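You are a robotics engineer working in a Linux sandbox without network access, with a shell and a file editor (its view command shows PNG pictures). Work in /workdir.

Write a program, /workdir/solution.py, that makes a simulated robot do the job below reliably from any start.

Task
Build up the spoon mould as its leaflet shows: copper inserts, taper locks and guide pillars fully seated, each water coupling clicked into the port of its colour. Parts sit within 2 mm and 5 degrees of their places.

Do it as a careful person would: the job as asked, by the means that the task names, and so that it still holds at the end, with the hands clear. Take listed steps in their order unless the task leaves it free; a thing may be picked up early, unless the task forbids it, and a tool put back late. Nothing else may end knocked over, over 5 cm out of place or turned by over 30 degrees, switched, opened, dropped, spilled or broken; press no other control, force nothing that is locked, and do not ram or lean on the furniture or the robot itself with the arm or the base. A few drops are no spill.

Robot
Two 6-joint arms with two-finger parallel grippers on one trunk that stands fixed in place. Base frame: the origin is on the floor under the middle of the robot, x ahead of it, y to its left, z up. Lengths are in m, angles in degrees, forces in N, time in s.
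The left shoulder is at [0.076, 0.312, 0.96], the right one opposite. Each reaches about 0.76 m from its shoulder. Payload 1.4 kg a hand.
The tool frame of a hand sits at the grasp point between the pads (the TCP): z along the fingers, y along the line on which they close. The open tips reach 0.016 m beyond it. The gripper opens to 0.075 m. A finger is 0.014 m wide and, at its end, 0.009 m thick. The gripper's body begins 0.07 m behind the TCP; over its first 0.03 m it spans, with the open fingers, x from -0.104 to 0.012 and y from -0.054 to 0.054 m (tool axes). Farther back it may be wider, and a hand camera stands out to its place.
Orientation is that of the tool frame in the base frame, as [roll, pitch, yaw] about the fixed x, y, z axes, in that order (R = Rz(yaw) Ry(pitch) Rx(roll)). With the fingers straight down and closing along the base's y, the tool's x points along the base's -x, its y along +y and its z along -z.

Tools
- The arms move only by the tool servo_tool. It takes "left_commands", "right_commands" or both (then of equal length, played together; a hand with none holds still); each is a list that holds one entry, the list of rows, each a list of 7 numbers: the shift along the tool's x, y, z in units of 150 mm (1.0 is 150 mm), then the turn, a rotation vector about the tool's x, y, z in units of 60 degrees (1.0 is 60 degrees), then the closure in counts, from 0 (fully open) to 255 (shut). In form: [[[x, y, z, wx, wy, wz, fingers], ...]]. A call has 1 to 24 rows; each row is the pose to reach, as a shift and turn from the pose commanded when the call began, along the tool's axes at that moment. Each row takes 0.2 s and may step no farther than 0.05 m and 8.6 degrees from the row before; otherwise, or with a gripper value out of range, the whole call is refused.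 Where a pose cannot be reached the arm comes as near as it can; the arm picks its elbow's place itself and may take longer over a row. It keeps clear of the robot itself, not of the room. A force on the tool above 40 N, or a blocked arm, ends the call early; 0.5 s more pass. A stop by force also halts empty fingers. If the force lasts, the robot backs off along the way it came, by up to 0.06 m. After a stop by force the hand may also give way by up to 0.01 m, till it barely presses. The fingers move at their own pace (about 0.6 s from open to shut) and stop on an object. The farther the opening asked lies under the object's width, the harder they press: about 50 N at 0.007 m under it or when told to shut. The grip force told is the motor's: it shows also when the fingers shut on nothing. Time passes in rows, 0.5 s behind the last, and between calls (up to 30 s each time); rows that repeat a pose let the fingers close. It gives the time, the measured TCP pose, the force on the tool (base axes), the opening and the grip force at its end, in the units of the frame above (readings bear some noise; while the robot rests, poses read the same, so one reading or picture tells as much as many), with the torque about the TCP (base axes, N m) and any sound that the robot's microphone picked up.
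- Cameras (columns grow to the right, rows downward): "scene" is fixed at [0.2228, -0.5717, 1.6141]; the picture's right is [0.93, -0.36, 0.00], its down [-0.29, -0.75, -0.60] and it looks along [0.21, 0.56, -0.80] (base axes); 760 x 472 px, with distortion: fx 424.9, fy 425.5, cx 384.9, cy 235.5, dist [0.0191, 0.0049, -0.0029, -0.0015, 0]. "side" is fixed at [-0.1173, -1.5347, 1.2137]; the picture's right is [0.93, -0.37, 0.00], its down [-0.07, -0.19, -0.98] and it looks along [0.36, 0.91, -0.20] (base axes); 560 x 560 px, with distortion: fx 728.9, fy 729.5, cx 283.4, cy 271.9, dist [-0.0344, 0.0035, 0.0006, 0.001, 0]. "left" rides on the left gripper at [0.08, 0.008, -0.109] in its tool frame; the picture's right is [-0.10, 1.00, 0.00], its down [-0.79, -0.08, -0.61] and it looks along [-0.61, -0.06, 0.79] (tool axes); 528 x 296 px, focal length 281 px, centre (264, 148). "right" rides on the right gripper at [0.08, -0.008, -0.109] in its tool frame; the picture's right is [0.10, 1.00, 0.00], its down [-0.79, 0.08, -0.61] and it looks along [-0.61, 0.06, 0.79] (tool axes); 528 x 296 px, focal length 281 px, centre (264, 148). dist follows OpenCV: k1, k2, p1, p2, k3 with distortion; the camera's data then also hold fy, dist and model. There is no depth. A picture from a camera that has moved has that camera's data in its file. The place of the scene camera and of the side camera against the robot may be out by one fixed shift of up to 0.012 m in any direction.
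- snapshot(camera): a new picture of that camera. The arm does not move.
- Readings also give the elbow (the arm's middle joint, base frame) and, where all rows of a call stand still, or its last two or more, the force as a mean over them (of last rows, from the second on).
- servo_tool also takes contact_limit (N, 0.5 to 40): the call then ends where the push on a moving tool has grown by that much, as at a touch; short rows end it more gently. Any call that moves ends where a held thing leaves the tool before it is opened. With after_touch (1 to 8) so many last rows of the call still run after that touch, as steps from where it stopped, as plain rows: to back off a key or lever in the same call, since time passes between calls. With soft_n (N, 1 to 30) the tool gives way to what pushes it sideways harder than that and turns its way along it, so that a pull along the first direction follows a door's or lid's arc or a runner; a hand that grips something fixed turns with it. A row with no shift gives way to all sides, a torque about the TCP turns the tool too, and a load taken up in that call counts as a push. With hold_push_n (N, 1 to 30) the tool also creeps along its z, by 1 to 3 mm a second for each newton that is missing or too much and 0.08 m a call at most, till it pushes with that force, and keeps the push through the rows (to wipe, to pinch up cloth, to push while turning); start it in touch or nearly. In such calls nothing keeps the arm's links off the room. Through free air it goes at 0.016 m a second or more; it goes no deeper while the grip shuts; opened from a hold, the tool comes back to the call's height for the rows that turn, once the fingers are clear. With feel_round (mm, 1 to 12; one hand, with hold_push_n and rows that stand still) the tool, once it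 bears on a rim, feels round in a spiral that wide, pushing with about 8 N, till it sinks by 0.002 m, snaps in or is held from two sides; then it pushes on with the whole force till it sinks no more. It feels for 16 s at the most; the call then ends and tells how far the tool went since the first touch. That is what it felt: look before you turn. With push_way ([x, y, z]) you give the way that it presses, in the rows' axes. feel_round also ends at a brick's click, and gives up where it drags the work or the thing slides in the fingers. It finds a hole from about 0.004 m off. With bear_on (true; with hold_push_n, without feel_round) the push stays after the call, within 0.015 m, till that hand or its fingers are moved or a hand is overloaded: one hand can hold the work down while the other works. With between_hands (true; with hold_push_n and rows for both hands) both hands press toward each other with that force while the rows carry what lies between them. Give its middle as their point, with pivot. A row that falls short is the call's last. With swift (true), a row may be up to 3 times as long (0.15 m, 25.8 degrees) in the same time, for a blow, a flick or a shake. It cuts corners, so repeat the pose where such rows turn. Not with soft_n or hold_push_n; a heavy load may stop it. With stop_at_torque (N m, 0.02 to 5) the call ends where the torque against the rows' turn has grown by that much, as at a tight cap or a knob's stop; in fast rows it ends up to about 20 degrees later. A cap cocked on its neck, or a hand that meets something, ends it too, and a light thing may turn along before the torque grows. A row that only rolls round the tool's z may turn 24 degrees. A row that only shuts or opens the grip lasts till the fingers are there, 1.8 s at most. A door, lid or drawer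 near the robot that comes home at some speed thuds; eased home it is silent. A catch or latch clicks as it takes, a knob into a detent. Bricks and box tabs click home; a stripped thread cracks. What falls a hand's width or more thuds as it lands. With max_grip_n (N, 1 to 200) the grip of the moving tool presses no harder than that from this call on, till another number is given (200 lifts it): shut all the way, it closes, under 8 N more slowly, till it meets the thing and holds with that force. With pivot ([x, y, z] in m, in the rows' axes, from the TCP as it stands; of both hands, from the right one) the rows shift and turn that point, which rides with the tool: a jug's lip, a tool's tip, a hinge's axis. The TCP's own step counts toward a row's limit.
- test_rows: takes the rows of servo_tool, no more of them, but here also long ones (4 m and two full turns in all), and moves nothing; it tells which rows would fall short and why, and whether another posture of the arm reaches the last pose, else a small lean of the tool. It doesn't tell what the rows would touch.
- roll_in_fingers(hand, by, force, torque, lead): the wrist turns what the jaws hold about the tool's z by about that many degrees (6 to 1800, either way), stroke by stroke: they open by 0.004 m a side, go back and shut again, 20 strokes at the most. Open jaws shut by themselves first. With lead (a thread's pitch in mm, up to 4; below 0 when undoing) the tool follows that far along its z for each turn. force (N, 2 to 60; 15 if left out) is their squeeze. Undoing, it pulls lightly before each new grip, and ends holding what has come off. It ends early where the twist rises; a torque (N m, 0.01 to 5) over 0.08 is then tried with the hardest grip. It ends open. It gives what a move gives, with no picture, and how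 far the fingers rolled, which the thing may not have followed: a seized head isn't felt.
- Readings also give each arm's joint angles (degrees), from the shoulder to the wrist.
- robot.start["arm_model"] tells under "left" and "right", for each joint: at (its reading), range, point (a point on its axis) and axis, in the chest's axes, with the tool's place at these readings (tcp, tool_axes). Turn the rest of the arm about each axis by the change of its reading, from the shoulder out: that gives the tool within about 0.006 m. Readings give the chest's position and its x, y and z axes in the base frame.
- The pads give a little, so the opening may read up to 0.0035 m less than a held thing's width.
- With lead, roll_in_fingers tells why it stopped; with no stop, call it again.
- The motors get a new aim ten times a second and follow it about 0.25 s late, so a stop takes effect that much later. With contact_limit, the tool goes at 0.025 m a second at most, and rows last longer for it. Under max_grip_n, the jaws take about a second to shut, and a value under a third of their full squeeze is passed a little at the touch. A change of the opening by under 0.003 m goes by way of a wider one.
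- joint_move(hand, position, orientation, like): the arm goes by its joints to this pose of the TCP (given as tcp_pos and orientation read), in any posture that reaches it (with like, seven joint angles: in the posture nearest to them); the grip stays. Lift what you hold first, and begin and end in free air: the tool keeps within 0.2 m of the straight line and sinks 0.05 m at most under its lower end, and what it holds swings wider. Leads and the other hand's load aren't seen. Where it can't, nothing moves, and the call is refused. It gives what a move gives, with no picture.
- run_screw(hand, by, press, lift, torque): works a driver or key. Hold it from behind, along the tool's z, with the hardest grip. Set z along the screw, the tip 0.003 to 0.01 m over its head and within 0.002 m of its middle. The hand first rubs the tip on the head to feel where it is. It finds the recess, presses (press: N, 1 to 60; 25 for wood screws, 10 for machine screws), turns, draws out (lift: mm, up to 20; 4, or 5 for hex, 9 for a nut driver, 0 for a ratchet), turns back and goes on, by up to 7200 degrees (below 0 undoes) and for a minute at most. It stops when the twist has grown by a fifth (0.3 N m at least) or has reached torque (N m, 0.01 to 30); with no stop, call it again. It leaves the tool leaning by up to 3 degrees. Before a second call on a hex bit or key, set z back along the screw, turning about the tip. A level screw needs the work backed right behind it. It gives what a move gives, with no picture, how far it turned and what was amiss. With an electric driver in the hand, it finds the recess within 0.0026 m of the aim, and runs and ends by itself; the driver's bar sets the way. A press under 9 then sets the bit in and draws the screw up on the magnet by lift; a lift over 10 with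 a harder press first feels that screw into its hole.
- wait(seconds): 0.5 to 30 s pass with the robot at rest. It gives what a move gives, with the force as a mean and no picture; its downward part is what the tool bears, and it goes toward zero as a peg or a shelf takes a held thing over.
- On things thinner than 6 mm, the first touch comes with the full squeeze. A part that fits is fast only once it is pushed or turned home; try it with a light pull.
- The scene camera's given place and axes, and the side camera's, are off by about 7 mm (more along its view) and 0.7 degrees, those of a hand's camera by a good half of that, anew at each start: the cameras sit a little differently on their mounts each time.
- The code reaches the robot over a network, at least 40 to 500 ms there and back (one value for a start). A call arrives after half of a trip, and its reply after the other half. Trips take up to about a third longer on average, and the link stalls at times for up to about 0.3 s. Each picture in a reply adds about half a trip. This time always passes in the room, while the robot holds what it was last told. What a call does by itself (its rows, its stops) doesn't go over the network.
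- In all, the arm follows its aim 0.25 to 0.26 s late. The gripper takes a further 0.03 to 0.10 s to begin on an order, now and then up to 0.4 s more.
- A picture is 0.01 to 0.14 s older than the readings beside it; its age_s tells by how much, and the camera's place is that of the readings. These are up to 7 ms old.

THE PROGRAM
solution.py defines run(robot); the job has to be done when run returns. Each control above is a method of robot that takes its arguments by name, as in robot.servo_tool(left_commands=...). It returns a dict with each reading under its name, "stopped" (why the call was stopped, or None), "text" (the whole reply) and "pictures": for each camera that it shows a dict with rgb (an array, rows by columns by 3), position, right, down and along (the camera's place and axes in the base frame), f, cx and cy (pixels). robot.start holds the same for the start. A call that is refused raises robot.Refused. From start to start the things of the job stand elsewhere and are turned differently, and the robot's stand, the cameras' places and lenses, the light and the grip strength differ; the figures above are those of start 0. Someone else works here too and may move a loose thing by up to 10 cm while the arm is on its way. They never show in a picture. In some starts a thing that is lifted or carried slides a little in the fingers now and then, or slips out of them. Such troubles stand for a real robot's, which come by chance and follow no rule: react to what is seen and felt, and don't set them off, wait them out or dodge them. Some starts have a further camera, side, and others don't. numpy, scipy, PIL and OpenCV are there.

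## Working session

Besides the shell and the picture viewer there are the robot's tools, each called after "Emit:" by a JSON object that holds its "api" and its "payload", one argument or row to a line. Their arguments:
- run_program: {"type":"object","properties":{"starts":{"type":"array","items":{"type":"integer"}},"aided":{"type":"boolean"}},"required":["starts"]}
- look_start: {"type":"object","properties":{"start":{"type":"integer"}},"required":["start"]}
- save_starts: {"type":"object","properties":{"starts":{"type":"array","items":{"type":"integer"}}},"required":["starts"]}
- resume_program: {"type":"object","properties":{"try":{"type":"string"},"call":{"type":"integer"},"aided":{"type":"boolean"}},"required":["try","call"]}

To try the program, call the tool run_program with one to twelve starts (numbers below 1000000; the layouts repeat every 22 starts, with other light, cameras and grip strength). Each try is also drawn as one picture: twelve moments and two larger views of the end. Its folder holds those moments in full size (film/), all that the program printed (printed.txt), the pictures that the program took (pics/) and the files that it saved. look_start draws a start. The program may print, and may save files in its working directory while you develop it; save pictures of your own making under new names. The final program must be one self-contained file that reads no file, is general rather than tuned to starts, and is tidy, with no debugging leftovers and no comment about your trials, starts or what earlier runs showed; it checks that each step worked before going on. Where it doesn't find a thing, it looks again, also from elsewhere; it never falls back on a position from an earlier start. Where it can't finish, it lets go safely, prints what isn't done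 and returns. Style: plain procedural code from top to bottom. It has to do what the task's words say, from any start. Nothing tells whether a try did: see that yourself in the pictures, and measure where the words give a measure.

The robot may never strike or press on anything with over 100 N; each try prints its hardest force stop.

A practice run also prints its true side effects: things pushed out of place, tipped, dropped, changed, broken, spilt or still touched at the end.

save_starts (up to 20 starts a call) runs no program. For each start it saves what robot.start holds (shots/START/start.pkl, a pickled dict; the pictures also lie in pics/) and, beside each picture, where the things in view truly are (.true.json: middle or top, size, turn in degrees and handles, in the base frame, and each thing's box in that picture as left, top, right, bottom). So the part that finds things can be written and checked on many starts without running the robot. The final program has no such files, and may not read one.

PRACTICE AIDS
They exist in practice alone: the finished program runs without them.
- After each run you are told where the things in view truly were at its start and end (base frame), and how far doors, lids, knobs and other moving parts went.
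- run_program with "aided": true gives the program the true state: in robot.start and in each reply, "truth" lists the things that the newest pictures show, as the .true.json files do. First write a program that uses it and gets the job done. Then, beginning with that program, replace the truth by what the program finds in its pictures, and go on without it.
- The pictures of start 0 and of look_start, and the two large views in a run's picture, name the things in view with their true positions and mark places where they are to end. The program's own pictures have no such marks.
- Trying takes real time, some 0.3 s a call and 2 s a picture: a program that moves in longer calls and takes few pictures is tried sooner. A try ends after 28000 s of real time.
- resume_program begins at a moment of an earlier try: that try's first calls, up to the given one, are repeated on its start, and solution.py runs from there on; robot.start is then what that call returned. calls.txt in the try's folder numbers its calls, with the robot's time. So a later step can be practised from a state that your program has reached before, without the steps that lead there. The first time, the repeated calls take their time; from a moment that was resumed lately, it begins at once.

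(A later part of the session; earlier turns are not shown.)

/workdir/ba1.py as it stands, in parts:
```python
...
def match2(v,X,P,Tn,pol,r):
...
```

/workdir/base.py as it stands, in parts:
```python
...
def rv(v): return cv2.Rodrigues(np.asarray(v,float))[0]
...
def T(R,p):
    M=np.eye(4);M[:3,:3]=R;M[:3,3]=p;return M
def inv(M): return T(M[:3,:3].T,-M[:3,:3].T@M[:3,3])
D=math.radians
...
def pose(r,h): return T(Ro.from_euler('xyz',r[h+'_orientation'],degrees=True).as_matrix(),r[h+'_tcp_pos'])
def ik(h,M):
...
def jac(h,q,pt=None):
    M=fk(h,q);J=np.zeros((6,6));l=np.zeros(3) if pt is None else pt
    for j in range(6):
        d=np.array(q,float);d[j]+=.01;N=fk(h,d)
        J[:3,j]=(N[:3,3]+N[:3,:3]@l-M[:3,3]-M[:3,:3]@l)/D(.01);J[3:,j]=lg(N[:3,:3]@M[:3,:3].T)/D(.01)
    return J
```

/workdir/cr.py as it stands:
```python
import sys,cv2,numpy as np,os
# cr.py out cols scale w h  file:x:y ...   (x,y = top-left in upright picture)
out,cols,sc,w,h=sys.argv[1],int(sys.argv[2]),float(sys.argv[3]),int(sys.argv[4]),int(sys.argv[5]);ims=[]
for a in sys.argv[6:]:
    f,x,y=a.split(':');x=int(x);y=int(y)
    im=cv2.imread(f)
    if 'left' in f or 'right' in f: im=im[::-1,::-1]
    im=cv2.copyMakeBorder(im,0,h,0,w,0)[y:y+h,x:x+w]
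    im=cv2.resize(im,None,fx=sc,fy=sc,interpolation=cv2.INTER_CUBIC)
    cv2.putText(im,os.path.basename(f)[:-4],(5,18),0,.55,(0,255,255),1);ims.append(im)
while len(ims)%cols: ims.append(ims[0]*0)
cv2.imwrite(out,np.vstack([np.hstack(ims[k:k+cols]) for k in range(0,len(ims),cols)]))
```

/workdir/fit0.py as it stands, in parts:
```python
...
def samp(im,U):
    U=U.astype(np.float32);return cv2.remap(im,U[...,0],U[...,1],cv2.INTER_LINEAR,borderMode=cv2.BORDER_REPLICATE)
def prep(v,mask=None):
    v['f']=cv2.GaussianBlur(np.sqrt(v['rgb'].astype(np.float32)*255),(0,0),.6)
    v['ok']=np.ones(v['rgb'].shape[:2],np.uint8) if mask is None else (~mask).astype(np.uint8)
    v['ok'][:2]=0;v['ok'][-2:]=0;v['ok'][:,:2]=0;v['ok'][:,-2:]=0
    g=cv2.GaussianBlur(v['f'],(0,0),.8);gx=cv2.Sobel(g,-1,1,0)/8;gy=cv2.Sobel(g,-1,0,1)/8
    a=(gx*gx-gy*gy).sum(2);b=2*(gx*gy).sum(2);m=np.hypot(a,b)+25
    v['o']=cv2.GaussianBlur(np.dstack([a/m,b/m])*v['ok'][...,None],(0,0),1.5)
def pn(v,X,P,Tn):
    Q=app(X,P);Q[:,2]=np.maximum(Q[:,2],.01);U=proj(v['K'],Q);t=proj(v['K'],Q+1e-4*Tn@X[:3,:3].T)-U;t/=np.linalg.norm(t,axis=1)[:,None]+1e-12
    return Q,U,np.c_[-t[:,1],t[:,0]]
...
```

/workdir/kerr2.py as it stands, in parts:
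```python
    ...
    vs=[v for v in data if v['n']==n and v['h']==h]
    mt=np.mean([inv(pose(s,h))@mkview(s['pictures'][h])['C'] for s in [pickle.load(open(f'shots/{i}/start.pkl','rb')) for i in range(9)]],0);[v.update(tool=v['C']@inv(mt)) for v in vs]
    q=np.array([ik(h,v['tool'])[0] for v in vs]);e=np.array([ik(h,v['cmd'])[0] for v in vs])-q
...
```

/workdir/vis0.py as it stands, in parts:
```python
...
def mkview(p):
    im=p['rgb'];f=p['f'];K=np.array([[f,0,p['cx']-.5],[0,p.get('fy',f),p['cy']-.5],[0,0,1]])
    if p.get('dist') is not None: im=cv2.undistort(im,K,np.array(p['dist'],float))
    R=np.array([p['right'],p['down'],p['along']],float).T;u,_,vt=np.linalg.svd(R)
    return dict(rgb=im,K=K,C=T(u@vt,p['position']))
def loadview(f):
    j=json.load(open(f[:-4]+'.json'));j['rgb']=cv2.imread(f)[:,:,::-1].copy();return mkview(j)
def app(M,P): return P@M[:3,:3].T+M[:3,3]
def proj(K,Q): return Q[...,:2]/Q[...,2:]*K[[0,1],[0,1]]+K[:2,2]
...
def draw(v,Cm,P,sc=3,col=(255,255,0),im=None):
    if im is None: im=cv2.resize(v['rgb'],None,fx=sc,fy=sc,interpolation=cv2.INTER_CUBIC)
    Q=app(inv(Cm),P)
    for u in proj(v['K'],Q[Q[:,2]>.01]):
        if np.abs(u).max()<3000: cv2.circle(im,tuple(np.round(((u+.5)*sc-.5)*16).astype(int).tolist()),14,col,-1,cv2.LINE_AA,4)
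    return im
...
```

View /workdir/v/a.png

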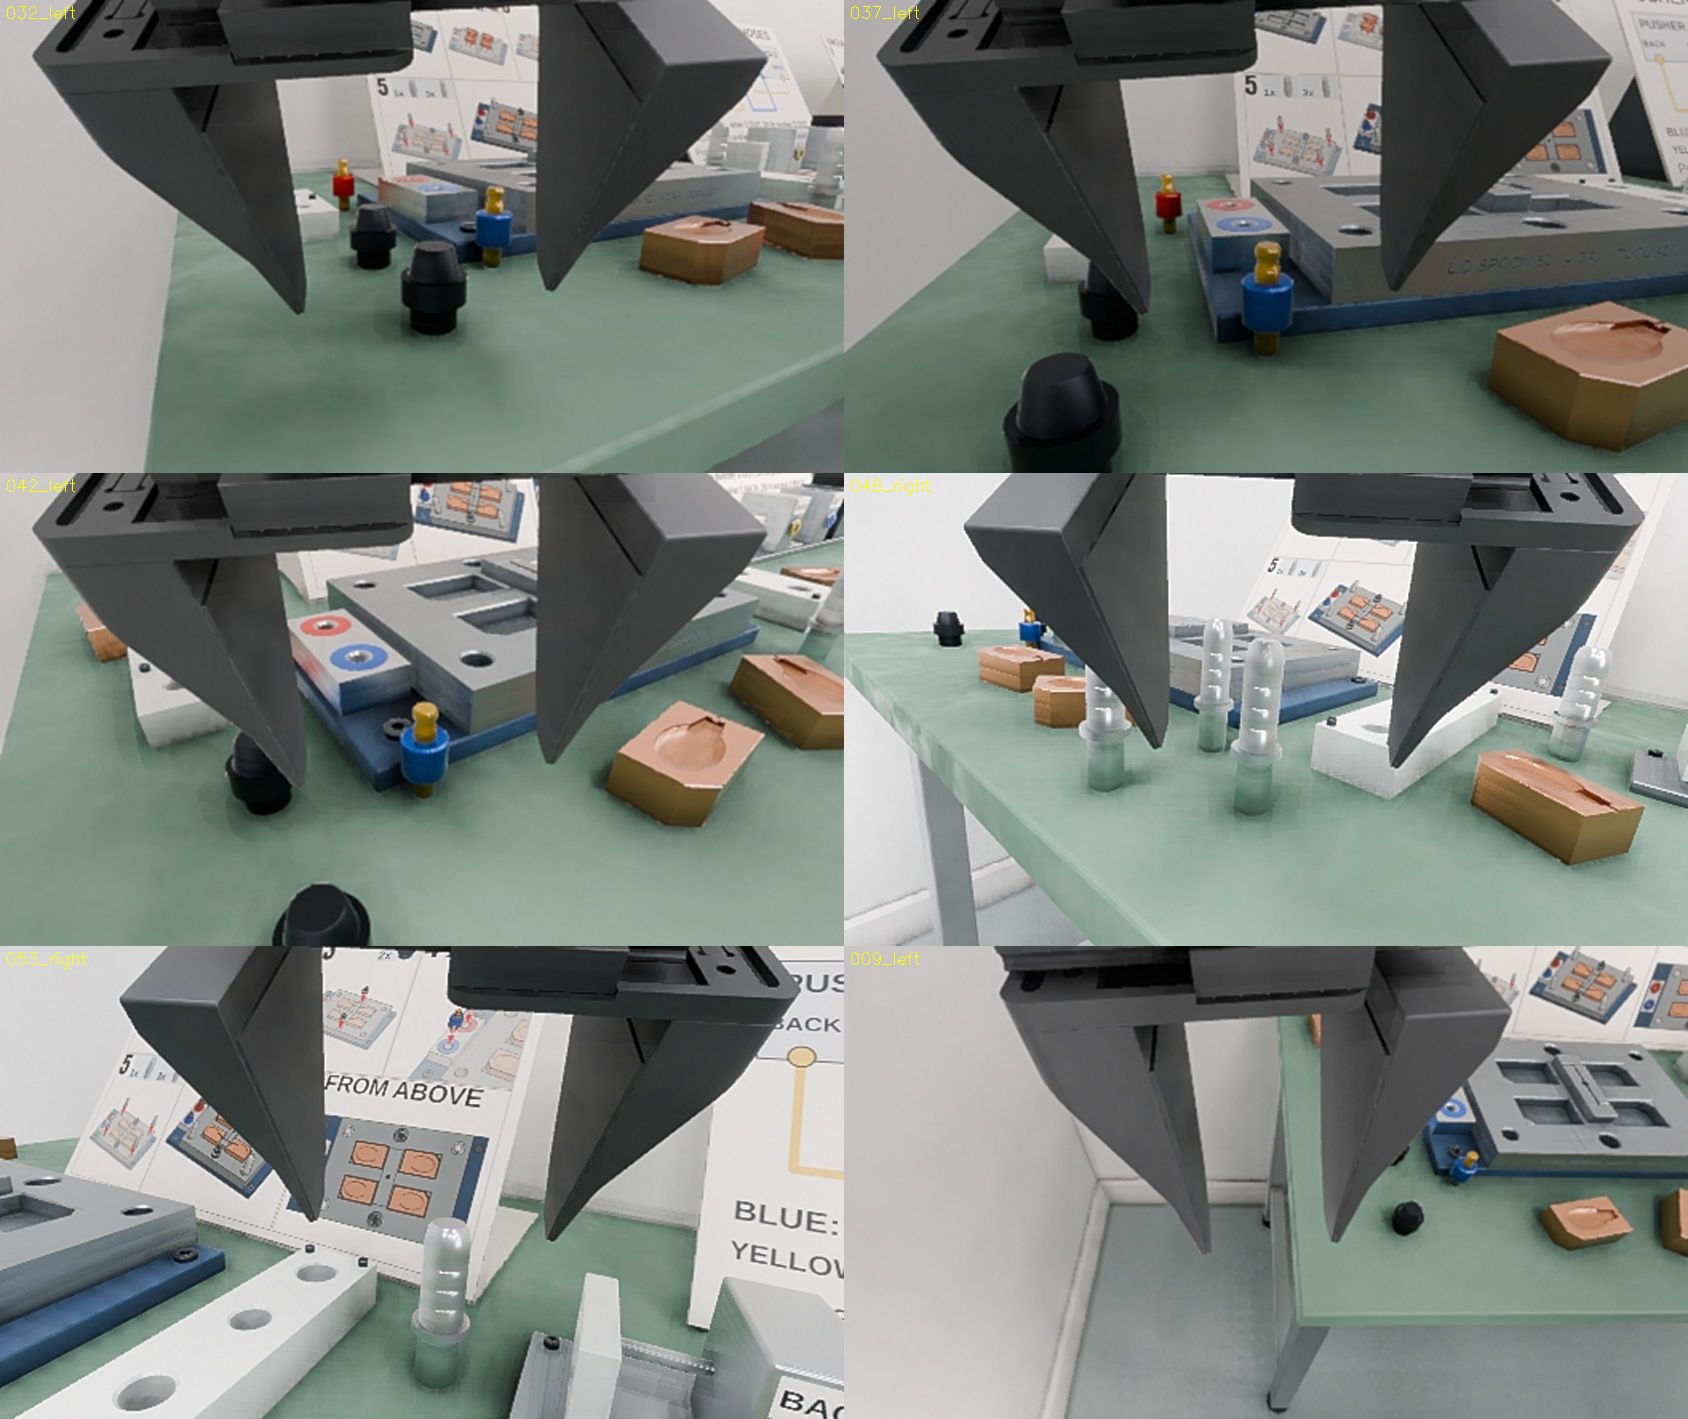

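```bash
cd /workdir && cat > kp.py <<'E'
from base import *
import pickle,glob
for f in sorted(glob.glob('runs/*/log.pkl')):
    log=pickle.load(open(f,'rb'))
    for hh in('left','right'):
        E=[];Tq=[]
        for k,h,M,r in log:
            if h!=hh or k=='snap' or r['stopped']: continue
            s=ik(h,pose(r,h))
            qc=M[-1] if k=='q' else (ik(h,M) or [None])[0]
            if s is None or qc is None: continue
            q=s[0];J=jac(h,q);tau=J.T@np.r_[r[h+'_ft_force'],r[h+'_ft_torque']]
            E.append(np.radians(qc-q));Tq.append(tau)
        if len(E)<15: continue
        E=np.array(E);Tq=np.array(Tq)
        o=[]
        for j in range(6):
            A=np.c_[E[:,j],np.ones(len(E))];x=np.linalg.lstsq(A,Tq[:,j],rcond=None)[0];o.append('%.1f %+.2f (%.2f)'%(x[0],x[1],np.std(A@x-Tq[:,j])))
        print(f[5:16],hh,len(E),' | '.join(o))
E
python kp.py; cat solution.py | head -60; python cr.py v/a.png 2 3 300 215 runs/006_start0/pics/004_left.png:0:0 runs/006_start0/pics/004_left.png:228:0 runs/006_start0/pics/014_left.png:60:0 runs/006_start0/pics/014_left.png:200:0
```

```text
import sys
sys.path.insert(0,'/workdir')
from dev import *
np.set_printoptions(precision=2,suppress=True,linewidth=200)
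def run(robot):
    begin(robot);h='left'
    for M in (T(toolR(-20,35),[.58,.1,.9]),T(toolR(0,5),[.42,.2,.87])):
        go(h,M);q=qnow(h);qrows(h,[q,q])
        for j,As in():
            out=[]
            for A in As:
                for s in(1,-1):
                    q=qnow(h);p=q.copy();p[j]+=s*A
                    qrows(h,[q,p,q]);d=qnow(h)-q;out.append(d[j]);
            print('pulse',j,As,np.array(out[::2]),np.array(out[1::2]),d)
        q0=ik(h,M)[0];rng=np.random.default_rng(0)
        for n in(8,14):
          for i in range(4):
            q=q0+rng.uniform(-1,1,6);go(h,fk(h,q));F=np.array([.45,2.2,-1.4,-1.4,1.2,1.0])
            qrows(h,[q+F*a*(-1)**k for k,a in enumerate(np.linspace(2,.9,n))]+[q],swift=True)
            print('dither',n,q-qnow(h),(pose(st[h],h)[:3,3]-fk(h,q)[:3,3])*1000)
        for i in range(2):
            q=q0+rng.uniform(-1,1,6);S=np.array([1,1,-1,-1,1,1]);ff=S*np.array([.35,1.6,1.1,1,1.1,1]);ex=S*np.array([.6,1.8,1.2,1.5,1,1])
            for k in range(4):
                qrows(h,[(q+ff+q-ff-ex)/2,q-ff-ex,q-ff-ex,q+ff-ex*.8,q+ff-ex*.4,q+ff,q+ff],swift=True);e=q-qnow(h);ff+=e
                print('ilc',k,e,(pose(st[h],h)[:3,3]-fk(h,q)[:3,3])*1000)
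    go(h,park[h]);end()Traceback (most recent call last):
  File "/workdir/kp.py", line 7, in <module>
    for k,h,M,r in log:
        ^^^^^^^
ValueError: too many values to unpack (expected 4)
```

View /workdir/v/a.png

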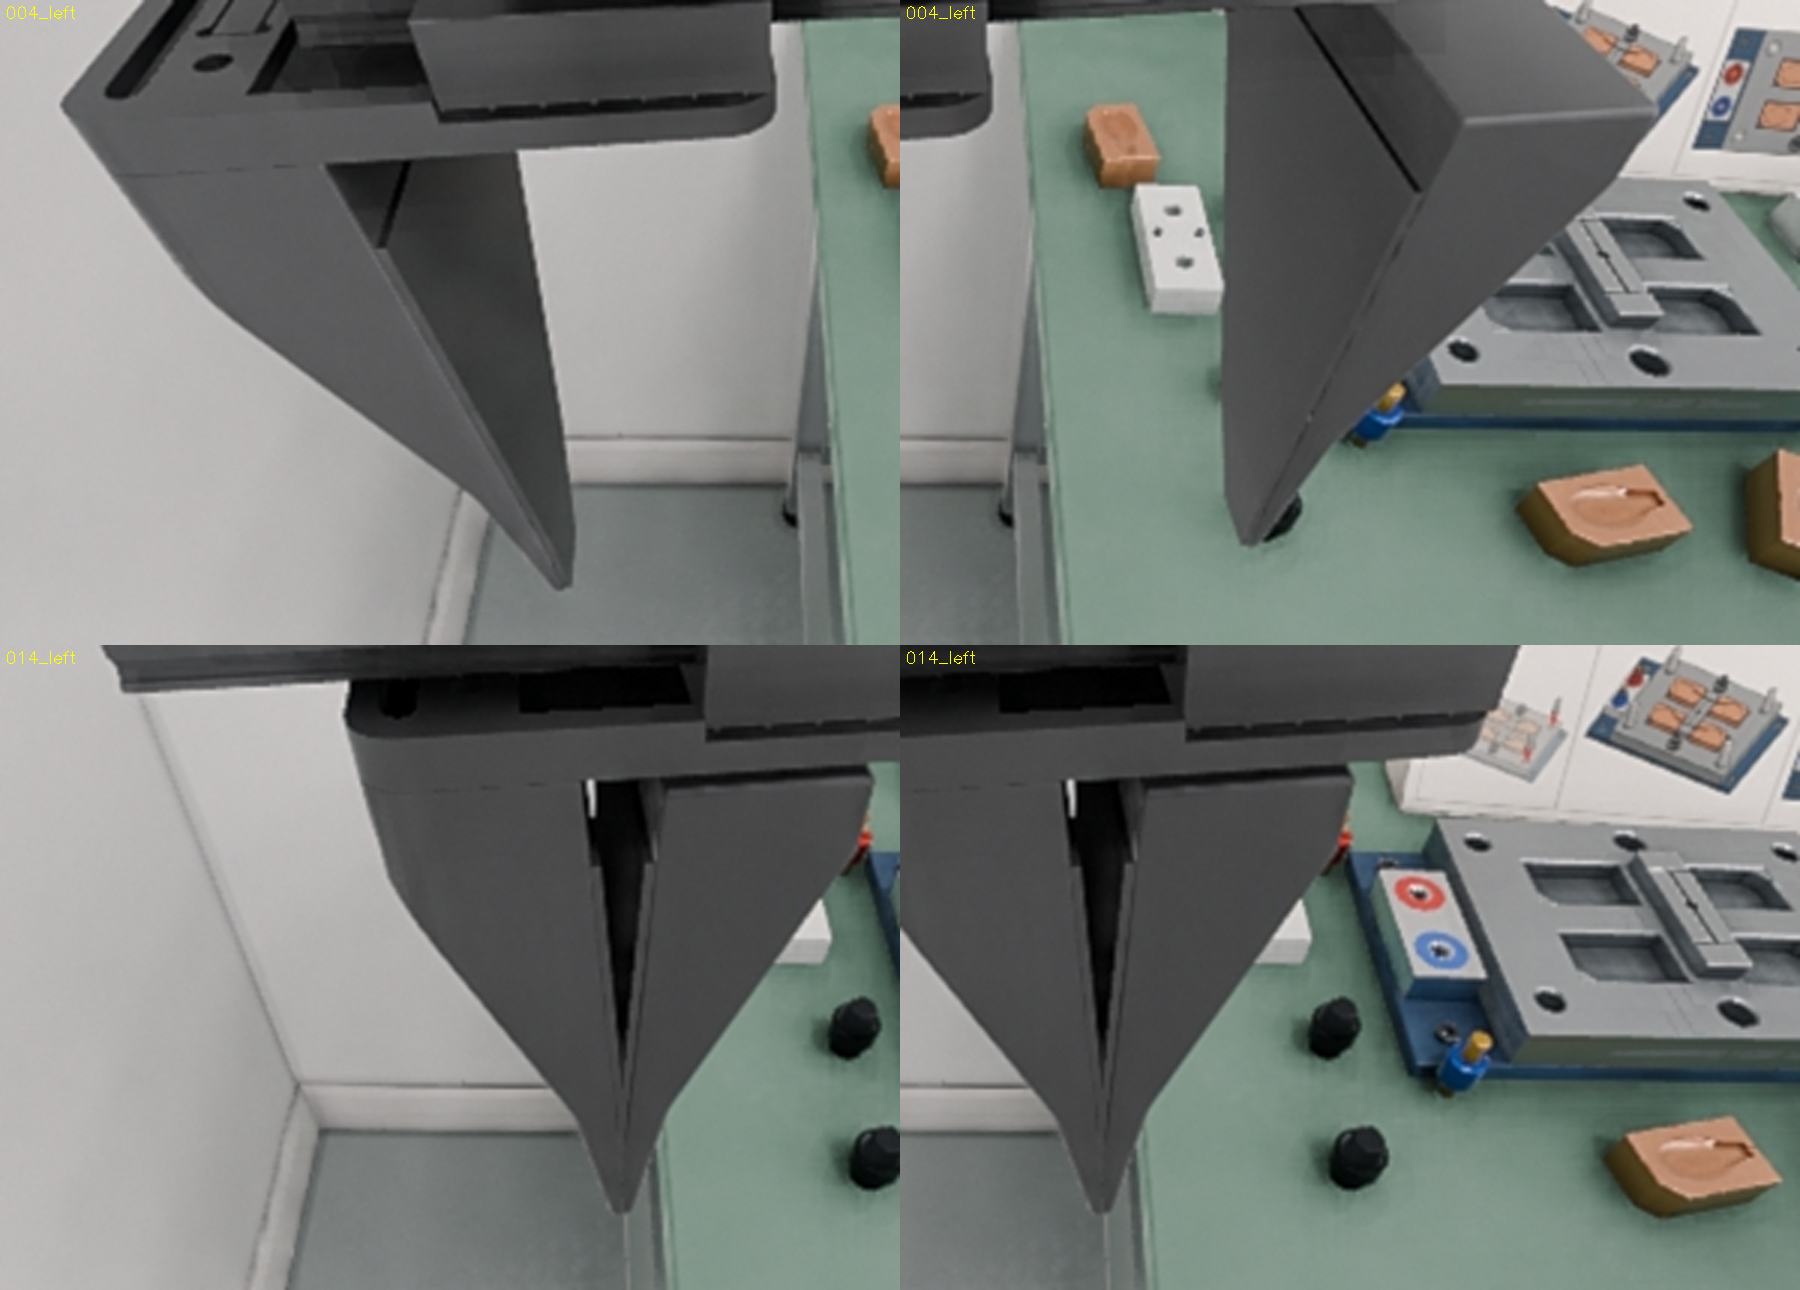

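```bash
cd /workdir && sed -i 's/for k,h,M,r in log:/for k,h,M,r in [a for a in log if len(a)==4]:/' kp.py && python kp.py; cat > fing0.py <<'E'
from vis0 import *
MT=np.eye(4);MT[:3]=[[-.0977,-.7871,-.6091,.0803],[.9952,-.0773,-.0598,.0077],[0,-.6120,.7909,-.1089]]
K=np.array([[281.4,0,263.5],[0,281.4,147.5],[0,0,1]])
def px(X,Y,ox,X0=0,Y0=0): return np.array([527-((X-X0+.5)/3-.5+ox),295-((Y-Y0+.5)/3-.5)])
# name: list of (pixel, side, half-opening)
oa=lambda X,Y:(px(X,Y,0),1,.0375);ob=lambda X,Y:(px(X,Y,228,900),-1,.0375);ca=lambda X,Y:(px(X,Y,60,0,645),1,0);cb=lambda X,Y:(px(X,Y,60,0,645),-1,0)
V=dict(tipin=[oa(566,589),ob(1248,545),ca(622,1213),cb(622,1213)],tipout=[oa(557,588),ob(1256,545),ca(615,1213),cb(629,1212)],tipfar=[oa(576,527),ob(1224,497)],
knee=[oa(462,486),ob(1335,450),ca(575,1112),cb(667,1112)],knee2=[oa(215,300),ca(405,905)],top=[oa(63,104),ca(346,715)],top2=[oa(115,178),ca(360,790)],topB=[ob(1655,105),cb(868,782)],topBin=[ob(1465,122),cb(665,795)],
bar=[oa(775,112),(px(1478,728,200,900,645),1,0)],notch=[oa(388,250),ob(1420,192),ca(598,868),cb(652,862)])
def res(x):
    r=[];M=MT@T(rv(x[:3]),x[3:6])
    for i,k in enumerate(V):
        p=x[6+3*i:9+3*i]
        for u,s,o in V[k]: r+=list(proj(K,app(inv(M),np.array([p[0],s*(p[1]+o),p[2]])))-u)
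    return np.r_[r,x[:3]/D(.3),x[3:6]/.003,(x[7])/.0001]
x=least_squares(res,np.zeros(6+3*len(V)),loss='soft_l1');print(x.x[:6],x.fun.round(1))
for i,k in enumerate(V): print(k,(x.x[6+3*i:9+3*i]*1000).round(1))
E
python fing0.py
```

```text
005_start1/ left 109 -25.1 -0.05 (0.27) | 18.1 +0.23 (0.69) | -121.3 -0.59 (0.92) | 5.9 -0.69 (1.17) | -4.3 +0.04 (0.10) | -2.6 -0.02 (0.09)
005_start1/ right 109 -36.1 -0.01 (0.28) | 29.3 +0.26 (0.66) | -121.4 -0.76 (0.90) | 26.1 -0.81 (1.36) | -4.0 +0.01 (0.12) | -1.9 -0.01 (0.11)
005_start10 left 109 -43.9 +0.01 (0.25) | 25.8 +0.22 (0.72) | -141.0 -0.92 (0.81) | 20.7 -0.81 (1.28) | -5.7 +0.04 (0.11) | -5.7 +0.00 (0.10)
005_start10 right 109 -48.0 +0.01 (0.30) | 11.6 +0.33 (1.14) | -108.2 +0.14 (1.35) | 51.8 -0.11 (1.50) | -2.4 +0.01 (0.12) | -7.8 +0.00 (0.10)
006_start0/ left 24 -28.6 -0.02 (0.19) | 0.5 +0.34 (0.67) | -83.7 -0.46 (0.80) | 16.6 -0.11 (0.99) | -2.6 +0.01 (0.14) | -1.1 -0.04 (0.12)
006_start0/ right 16 -18.3 -0.01 (0.18) | -11.2 +0.38 (0.76) | -73.9 -0.32 (0.81) | 3.8 +0.05 (1.00) | -7.8 +0.02 (0.09) | -7.6 +0.02 (0.09)
008_start44 left 54 -57.5 +0.02 (0.29) | 12.6 +0.56 (0.72) | -125.2 -0.08 (0.93) | -61.4 +0.46 (1.00) | 2.1 +0.00 (0.11) | -7.3 -0.01 (0.07)
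[ 0.0004  0.0029  0.0059  0.     -0.     -0.    ] [ 0.2 -0.1  0.1 -0.4 -0.1  0.2 -0.1  0.2 -0.  -0.5  0.1  0.  -0.1  0.2 -0.2  0.3 -0.1 -1.3  0.1  1.4 -3.2 -2.6 -0.4  3.8 -0.3 -0.9 -0.9  1.8  0.1  2.1 -0.1 -2.5  0.
  1.2 -0.  -1.3  0.   1.  -0.  -1.1 -0.  -1.2  0.   1.1 -0.  -0.4  0.   0.4  0.   0.7 -0.  -0.8  1.4  0.3  0.6 -0.3  0.   0.3  0.4 -0.5  0.1  0.6  1.1  0.  -0.  -0.
 -0. ]
tipin [13.8 -0.  10.1]
tipout [14.1  1.1  9.4]
tipfar [ 2.9 -1.  10.5]
knee [ 13.7   6.3 -17.3]
knee2 [  9.8  22.7 -50.4]
top [ 10.   23.4 -71.7]
top2 [  9.5  24.  -64.3]
topB [ 13.6  22.2 -65.2]
topBin [ 14.1   3.5 -65.2]
bar [ 10.2 -35.1 -67.1]
notch [ 13.2   2.6 -57.1]
```

```bash
cd /workdir && cat > fing1.py <<'E'
from ba1 import *
MT=np.eye(4);MT[:3]=[[-.0977,-.7871,-.6091,.0803],[.9952,-.0773,-.0598,.0077],[0,-.6120,.7909,-.1089]]
u,_,vt=np.linalg.svd(MT[:3,:3]);MT[:3,:3]=u@vt
np.set_printoptions(precision=1)
# vertices (mm): tipin tipout tipfar knee kneeA2 far  kneeB2
V0=np.array([[13.8,0,10.1],[14,1.5,10],[2.9,0,10.5],[13.7,6.3,-17.3],[13.7,20,-47],[-45,1,-30]])
E=[(1,3,10),(3,4,12),(0,2,4),(2,5,14),(0,1,1)]
def pts(V,half):
    P=[];Tn=[];pol=[]
    for s in(1,-1):
        for a,b,n in E:
            p,t=seg(V[a]+[0,half,0],V[b]+[0,half,0],n);P.append(p*[1,s,1]/1000);Tn.append(t*[1,s,1]);pol+=[s*(1 if (a,b) in((0,2),(2,5)) else -1)]*n
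    return np.vstack(P),np.vstack(Tn),np.array(pol)
def mirror(v,h):
    if h=='right': v['rgb']=v['rgb'][:,::-1].copy()
    return v
vs=[];import os
for i in sorted(map(int,os.listdir('shots'))):
    s=pickle.load(open(f'shots/{i}/start.pkl','rb'))
    for h in('left','right'): v=mirror(mkview(s['pictures'][h]),h);v['half']=s[h+'_gripper_width']*500;v['g']=(i,h);v['half']=37.5;vs.append(v)
for h,ns in(('left',(7,9,11,14)),('right',(20,22,24,27))):
    for n,c in zip(ns,(64,128,192,255)): v=mirror(loadview(f'runs/006_start0/pics/{n:03d}_{h}.png'),h);v['half']=37.5*(1-c/255);v['g']=(0,h);vs.append(v)
for v in vs: prep(v)
gs=sorted({v['g'] for v in vs});X={g:inv(MT) for g in gs};V=V0.copy()
def score(v,Xc,P,Tn,pol):
    Q,U,N=pn(v,Xc,P,Tn);return np.clip((samp(v['f'],(U+1.5*N)[None])-samp(v['f'],(U-1.5*N)[None])).mean(2)[0]*pol,-25,25).mean()
for v in vs[:-8]:
    P,Tn,pol=pts(V,37.5);c=[]
    for a in range(-12,13,1):
        for b in range(-16,17,1):
            for d in range(-12,13,3): c.append([a,b,d])
    c=np.array(c)/1000;Q,U,N=pn(v,inv(MT),P,Tn);U=proj(v['K'],Q[None]+c[:,None]);g=v['f'].mean(2)
    sc=np.clip((samp(g,U+1.5*N)-samp(g,U-1.5*N))*pol,-25,25).mean(1);X[v['g']]=T(np.eye(3),c[sc.argmax()])@inv(MT)
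for it in range(14):
    rows=[];rhs=[];r=5 if it<4 else 3 if it<8 else 2;nv=V.size
    for v in vs:
        P,Tn,pol=pts(V,v['half']);Xc=X[v['g']];Q,U,N,d,w,vis=match2(v,Xc,P,Tn,pol,r)
        if v['half']<15: w=w*np.tile(np.concatenate([[k<2]*e[2] for k,e in enumerate(E)]),2)
        A=np.c_[N*281.4/Q[:,2:],-(N*Q[:,:2]).sum(1)*281.4/Q[:,2]**2];w=np.sqrt(w)/(1+(d/(r/2.5))**2)/.3;B=np.zeros((len(P),nv+6*len(gs)))
        for j in range(nv): B[:,j]=((pts(V+np.eye(nv)[j].reshape(-1,3)*.01,v['half'])[0]-P)*(A@Xc[:3,:3])).sum(1)/.01
        B[:,nv+6*gs.index(v['g']):][:,:6]=np.c_[np.cross(Q,A),A];rows.append(B*w[:,None]);rhs.append(d*w);v['d']=d;v['w']=w
    for k,g in enumerate(gs):
        Dm=X[g]@MT;B=np.zeros((6,nv+6*len(gs)));W=1/np.array([D(.4)]*3+[.003]*3);B[:,nv+6*k:][:,:6]=np.diag(W);rows.append(B);rhs.append(-W*np.r_[lg(Dm[:3,:3]),Dm[:3,3]])
    B=np.zeros((3,nv+6*len(gs)));B[0,1]=30;B[1,7]=30;B[2,2]=3;B[2,8]=-3;rows.append(B);rhs.append(-B[:,:nv]@V.ravel())
    B=np.vstack(rows);b=np.concatenate(rhs);x=np.linalg.solve(B.T@B+np.eye(B.shape[1])*.3,B.T@b);V+=x[:nv].reshape(-1,3)
    for k,g in enumerate(gs): y=x[nv+6*k:][:6];X[g]=T(rv(y[:3]),y[3:])@X[g]
print(V);Ds=np.array([np.r_[np.degrees(lg((X[g]@MT)[:3,:3])),(X[g]@MT)[:3,3]*1000] for g in gs]);print(Ds.mean(0),Ds.std(0),np.abs(Ds).max(0),Ds[:2])
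print(np.array([np.mean(np.abs(v['d'][v['w']>0])<.6)*100 for v in vs]).round())
cv2.imwrite('v/a.png',np.vstack([np.hstack([draw(v,inv(X[v['g']]),pts(V,v['half'])[0],2,(255,0,0))[::-1,::-1,::-1][:450,100:950] for v in p]) for p in(vs[:2],vs[20:22],vs[-7:-5])]))
E
python fing1.py
```

```text
[[  7.1   0.   16. ]
 [  5.9   2.9  14.9]
 [ -7.7  -0.1  15.2]
 [  7.3   6.7 -12.5]
 [  8.7  19.6 -47.1]
 [-43.9   1.2 -31.1]]
[-0.  -0.2 -0.   0.5 -0.  -0. ] [0.3 0.3 0.3 2.2 2.4 4.8] [ 0.8  0.8  0.7  5.6  7.2 13.1] [[ 0.4 -0.5 -0.4  0.2 -1.8 -5.1]
 [-0.2 -0.3  0.2  3.8  1.   1.2]]
[ 95.  99.  99.  95.  90.  99.  94. 100.  99. 100.  91.  99.  94.  98.  90.  90.  96.  94.  93.  99.  96.  99.  95.  99.  98.  88.  93.  95.  96.  99.  96.  93.  96.
  94.  96.  92.  96.  98.  91.  98.  97.  95. 100.  99.  93.  99.  94.  94.  94.  95.  95.  95.  98.  97.  97.  91.  91.  89.  95.  88.  15.  35.  99.  94.   2.  32.]
```

View /workdir/v/a.png

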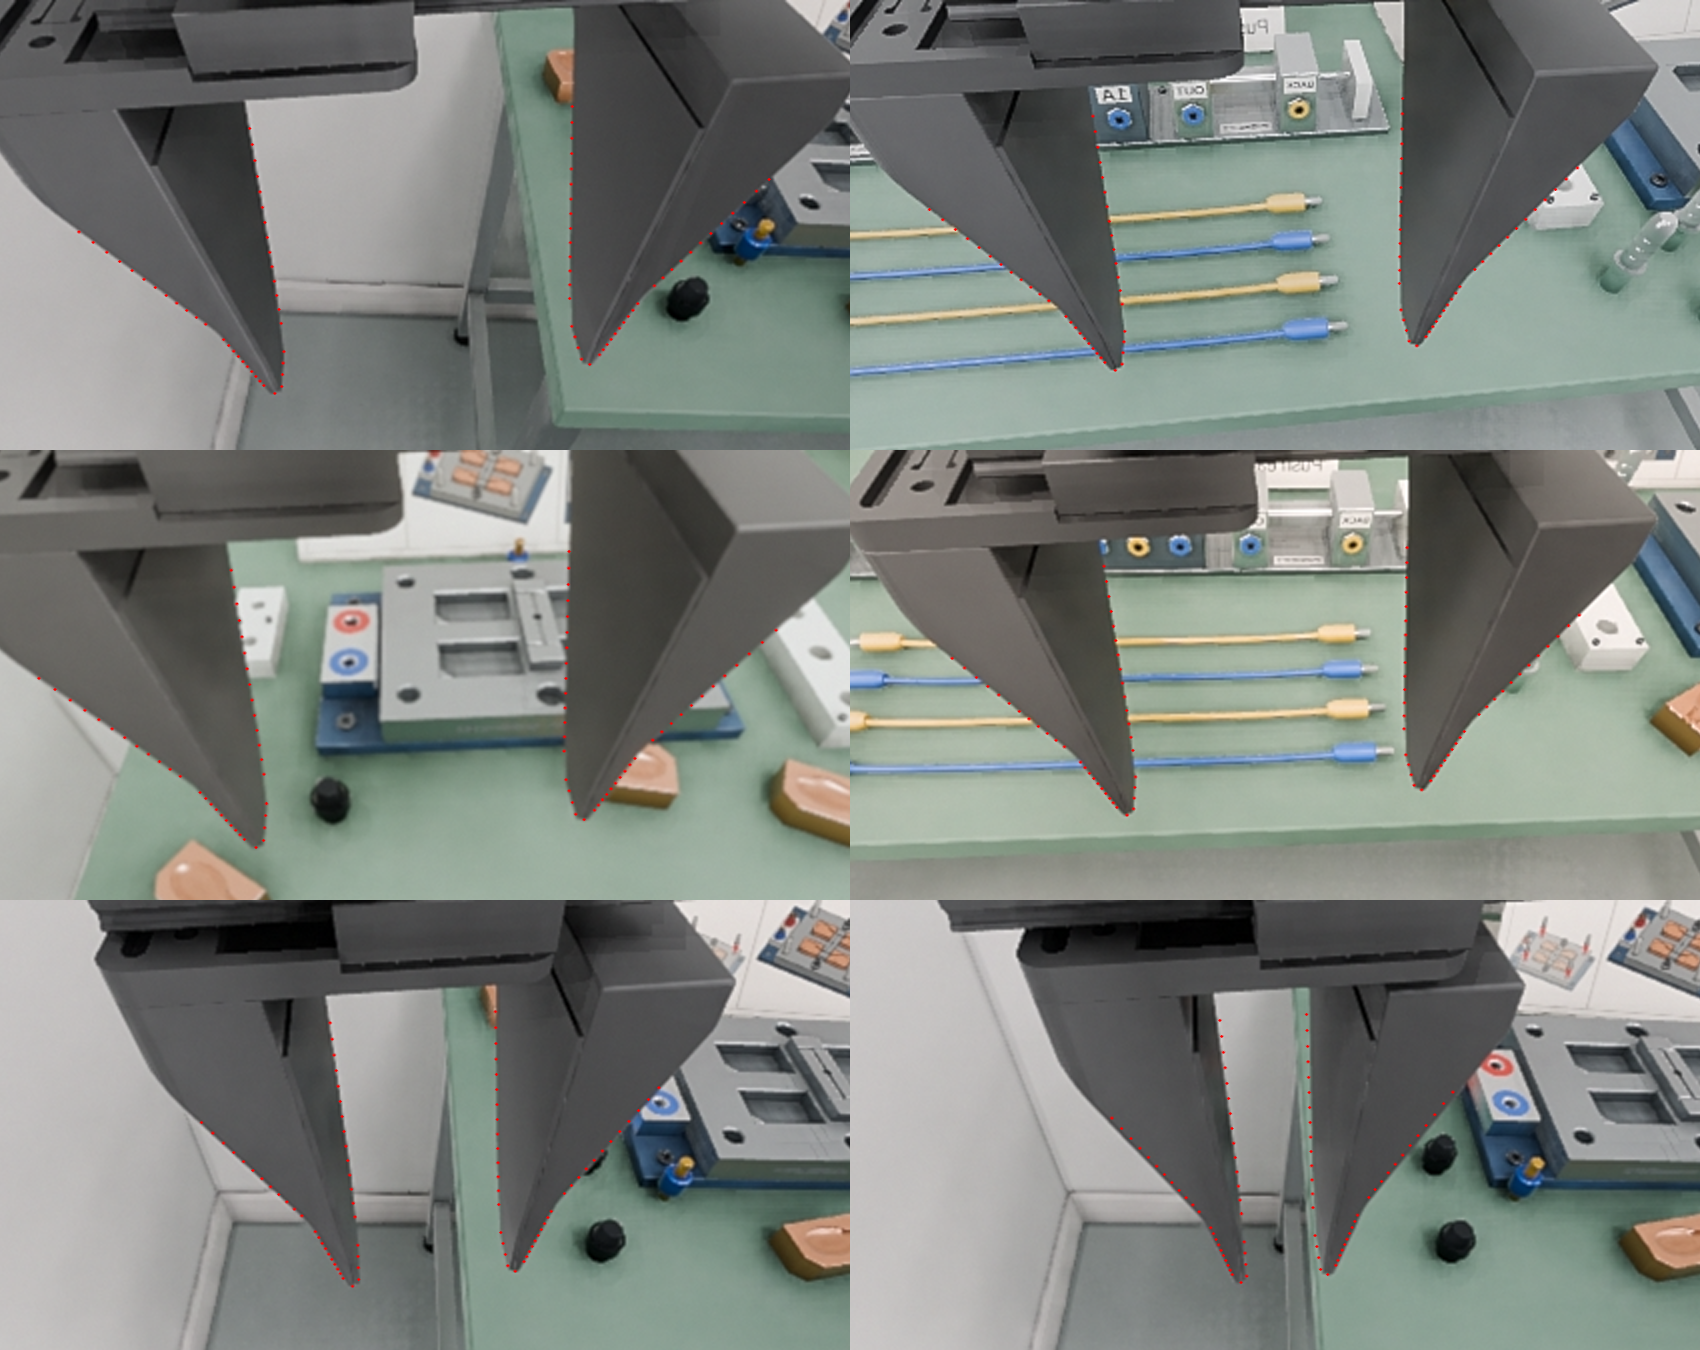

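```bash
cd /workdir && python - <<'E'
import pickle
log=pickle.load(open('runs/006_start0/log.pkl','rb'))
for i,(k,h,M,r) in enumerate(log[:28]):
    if k!='snap': print(i+1,k,h,r[h+'_gripper_width'],r[h+'_grasp_force'],r['time_s'])
print(log[3][3].keys()); print(log[2][3]['text'])
E
cat runs/006_start0/calls.txt | head -12; cat shots/7/pics/000_scene.true.json | head -c 1500
```

```text
1 jm left 0.0748 0.1 1.0
2 jm right 0.075 0.0 1.8
3 go left 0.0748 0.1 3.4
5 go left 0.0561 0.0 5.4
7 go left 0.0369 0.1 7.4
9 go left 0.0193 0.0 9.3
11 go left 0.0 39.7 11.3
13 go left 0.075 0.0 13.4
14 go right 0.075 0.0 15.1
16 go right 0.0562 0.0 17.0
18 go right 0.0373 0.1 19.0
20 go right 0.0189 0.1 20.9
22 go right 0.0 38.6 22.9
24 go right 0.0742 0.1 24.8
25 go left 0.075 0.1 27.0
26 go left 0.075 0.1 29.4
28 go left 0.075 0.2 31.2
dict_keys(['stopped', 'text', 'taken', 'pictures'])
time_s: 3.4
left_tcp_pos: [0.2802, 0.422, 0.9907]
left_orientation: [-179.9, -1.2, 179.2]
left_ft_force: [-0.6, 0.6, -3.3]
left_mean force: [-0.17, 0.13, -3.58]
left_ft_torque: [0.04, -0.07, -0.1]
left_gripper_width: 0.0748
left_grasp_force: 0.1
left_joint angles: [-24.4, 5.0, 0.0, 97.1, 78.9, 90.4, -25.2]
left_elbow: [0.0999, 0.3172, 1.2224]
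right_tcp_pos: [0.2784, -0.4243, 0.9911]
right_orientation: [-179.7, -1.4, -179.2]
right_ft_force: [-0.5, -0.3, -5.0]
right_mean force: [-0.48, -0.51, -3.49]
right_ft_torque: [-0.12, -0.03, 0.08]
right_gripper_width: 0.075
right_grasp_force: 0.0
right_joint angles: [-24.7, 4.9, 0.0, 97.2, 79.0, 90.9, -25.5]
right_elbow: [0.0984, -0.3186, 1.2236]
left joints allow a turn about the tool's z of: [90.0, -150.0]
chest position: [-0.0001, -0.0, 0.9599]
chest axes: [[1.0, 0.0, 0.0], [0.0, 1.0, 0.0], [0.0, 0.0, 1.0]]
1 1.0 s joint_move
2 1.8 s joint_move
3 3.4 s servo_tool
4 3.5 s snapshot
5 5.4 s servo_tool
6 5.5 s snapshot
7 7.4 s servo_tool
8 7.5 s snapshot
9 9.3 s servo_tool
10 9.4 s snapshot
11 11.3 s servo_tool
12 11.4 s snapshot
{"time_s": 0.0, "things": [{"name": "cavity insert", "centre": [0.416, 0.199, 0.752], "size": [0.062, 0.038, 0.024], "yaw": -167.0, "tilt": 0, "foot_top_z": [0.74, 0.764], "box": [416, 304, 463, 347]}, {"name": "cavity insert", "centre": [0.364, 0.003, 0.752], "size": [0.062, 0.038, 0.024], "yaw": -116.0, "tilt": 0, "foot_top_z": [0.74, 0.764], "box": [402, 205, 424, 241]}, {"name": "cavity insert", "centre": [0.349, 0.107, 0.752], "size": [0.062, 0.038, 0.024], "yaw": 70.0, "tilt": 0, "foot_top_z": [0.74, 0.764], "box": [435, 244, 463, 285]}, {"name": "cavity insert", "centre": [0.355, -0.125, 0.752], "size": [0.062, 0.038, 0.024], "yaw": -54.0, "tilt": 0, "foot_top_z": [0.74, 0.764], "box": [370, 156, 407, 189]}, {"name": "guide pillar", "centre": [0.628, -0.005, 0.778], "size": [0.022, 0.022, 0.076], "yaw": -119.0, "tilt": 0, "foot_top_z": [0.74, 0.816], "box": [255, 247, 273, 280]}, {"name": "guide pillar", "centre": [0.365, -0.211, 0.778], "size": [0.022, 0.022, 0.076], "yaw": -111.0, "tilt": 0, "foot_top_z": [0.74, 0.816], "box": [357, 118,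 370, 152]}, {"name": "guide pillar", "centre": [0.389, -0.038, 0.75], "size": [0.022, 0.022, 0.076], "yaw": -95.0, "tilt": 94, "foot_top_z": [0.732, 0.768], "box": [369, 203, 410, 221]}, {"name": "thick guide pillar", "centre": [0.742, -0.27, 0.778], "size": [0.026, 0.026, 0.076], "yaw": -59.0, "tilt": 0, "foot_top_z": [0.74, 0.816], "box": [146, 156, 167, 178]}, {"name": "taper lock", "centre": [0.37, 0.261, 0.757], "size": [0.027, 
```

```bash
cd /workdir && sed -i 's/V0=np.array.*/V0=np.array([[7,0,16],[7,2.2,16],[-7,0,16],[7,6.5,-12.5],[7,20,-47],[-55,3,-25.]])/; s/        if v\[.half.\]<15: w=/        if v["half"]<37: w=w*12\n        if v["half"]<15: w=/; s/r=5 if it<4 else/r=7 if it<4 else/; s/range(14)/range(20)/' fing1.py && python fing1.py; P=runs/006_start0/pics; python cr.py v/a.png 4 5 85 135 $P/032_left.png:230:110 $P/037_left.png:222:120 $P/048_right.png:220:90 $P/053_right.png:232:155 $P/037_left.png:98:180 $P/042_left.png:222:110 $P/037_left.png:420:165 $P/042_left.png:385:115
```

```text
[[ -9.7  -0.    5. ]
 [  7.4  -0.7  26.5]
 [-14.1  -0.4   4.3]
 [  8.4   6.1 -14.6]
 [  8.6  19.6 -47.2]
 [-47.5   1.8 -33.7]]
[-0.  -0.4  0.1  1.1 -0.2 -0.1] [0.3 0.3 0.3 2.1 2.5 4.8] [ 0.8  1.2  0.7  4.9  7.1 13.3] [[ 0.5 -0.6 -0.3  0.5 -1.9 -5.3]
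 [ 0.1 -0.4  0.2  4.   1.3  1. ]]
[69. 77. 96. 93. 87. 97. 90. 96. 96. 91. 89. 92. 88. 95. 87. 94. 86. 96. 91. 91. 92. 97. 86. 92. 88. 88. 88. 90. 93. 95. 93. 87. 97. 91. 89. 92. 88. 96. 87. 95. 88. 95.
 99. 94. 86. 97. 88. 94. 93. 88. 89. 85. 96. 92. 90. 90. 90. 91. 88. 92.  2. 83. 94. 96.  2. 98.]
```

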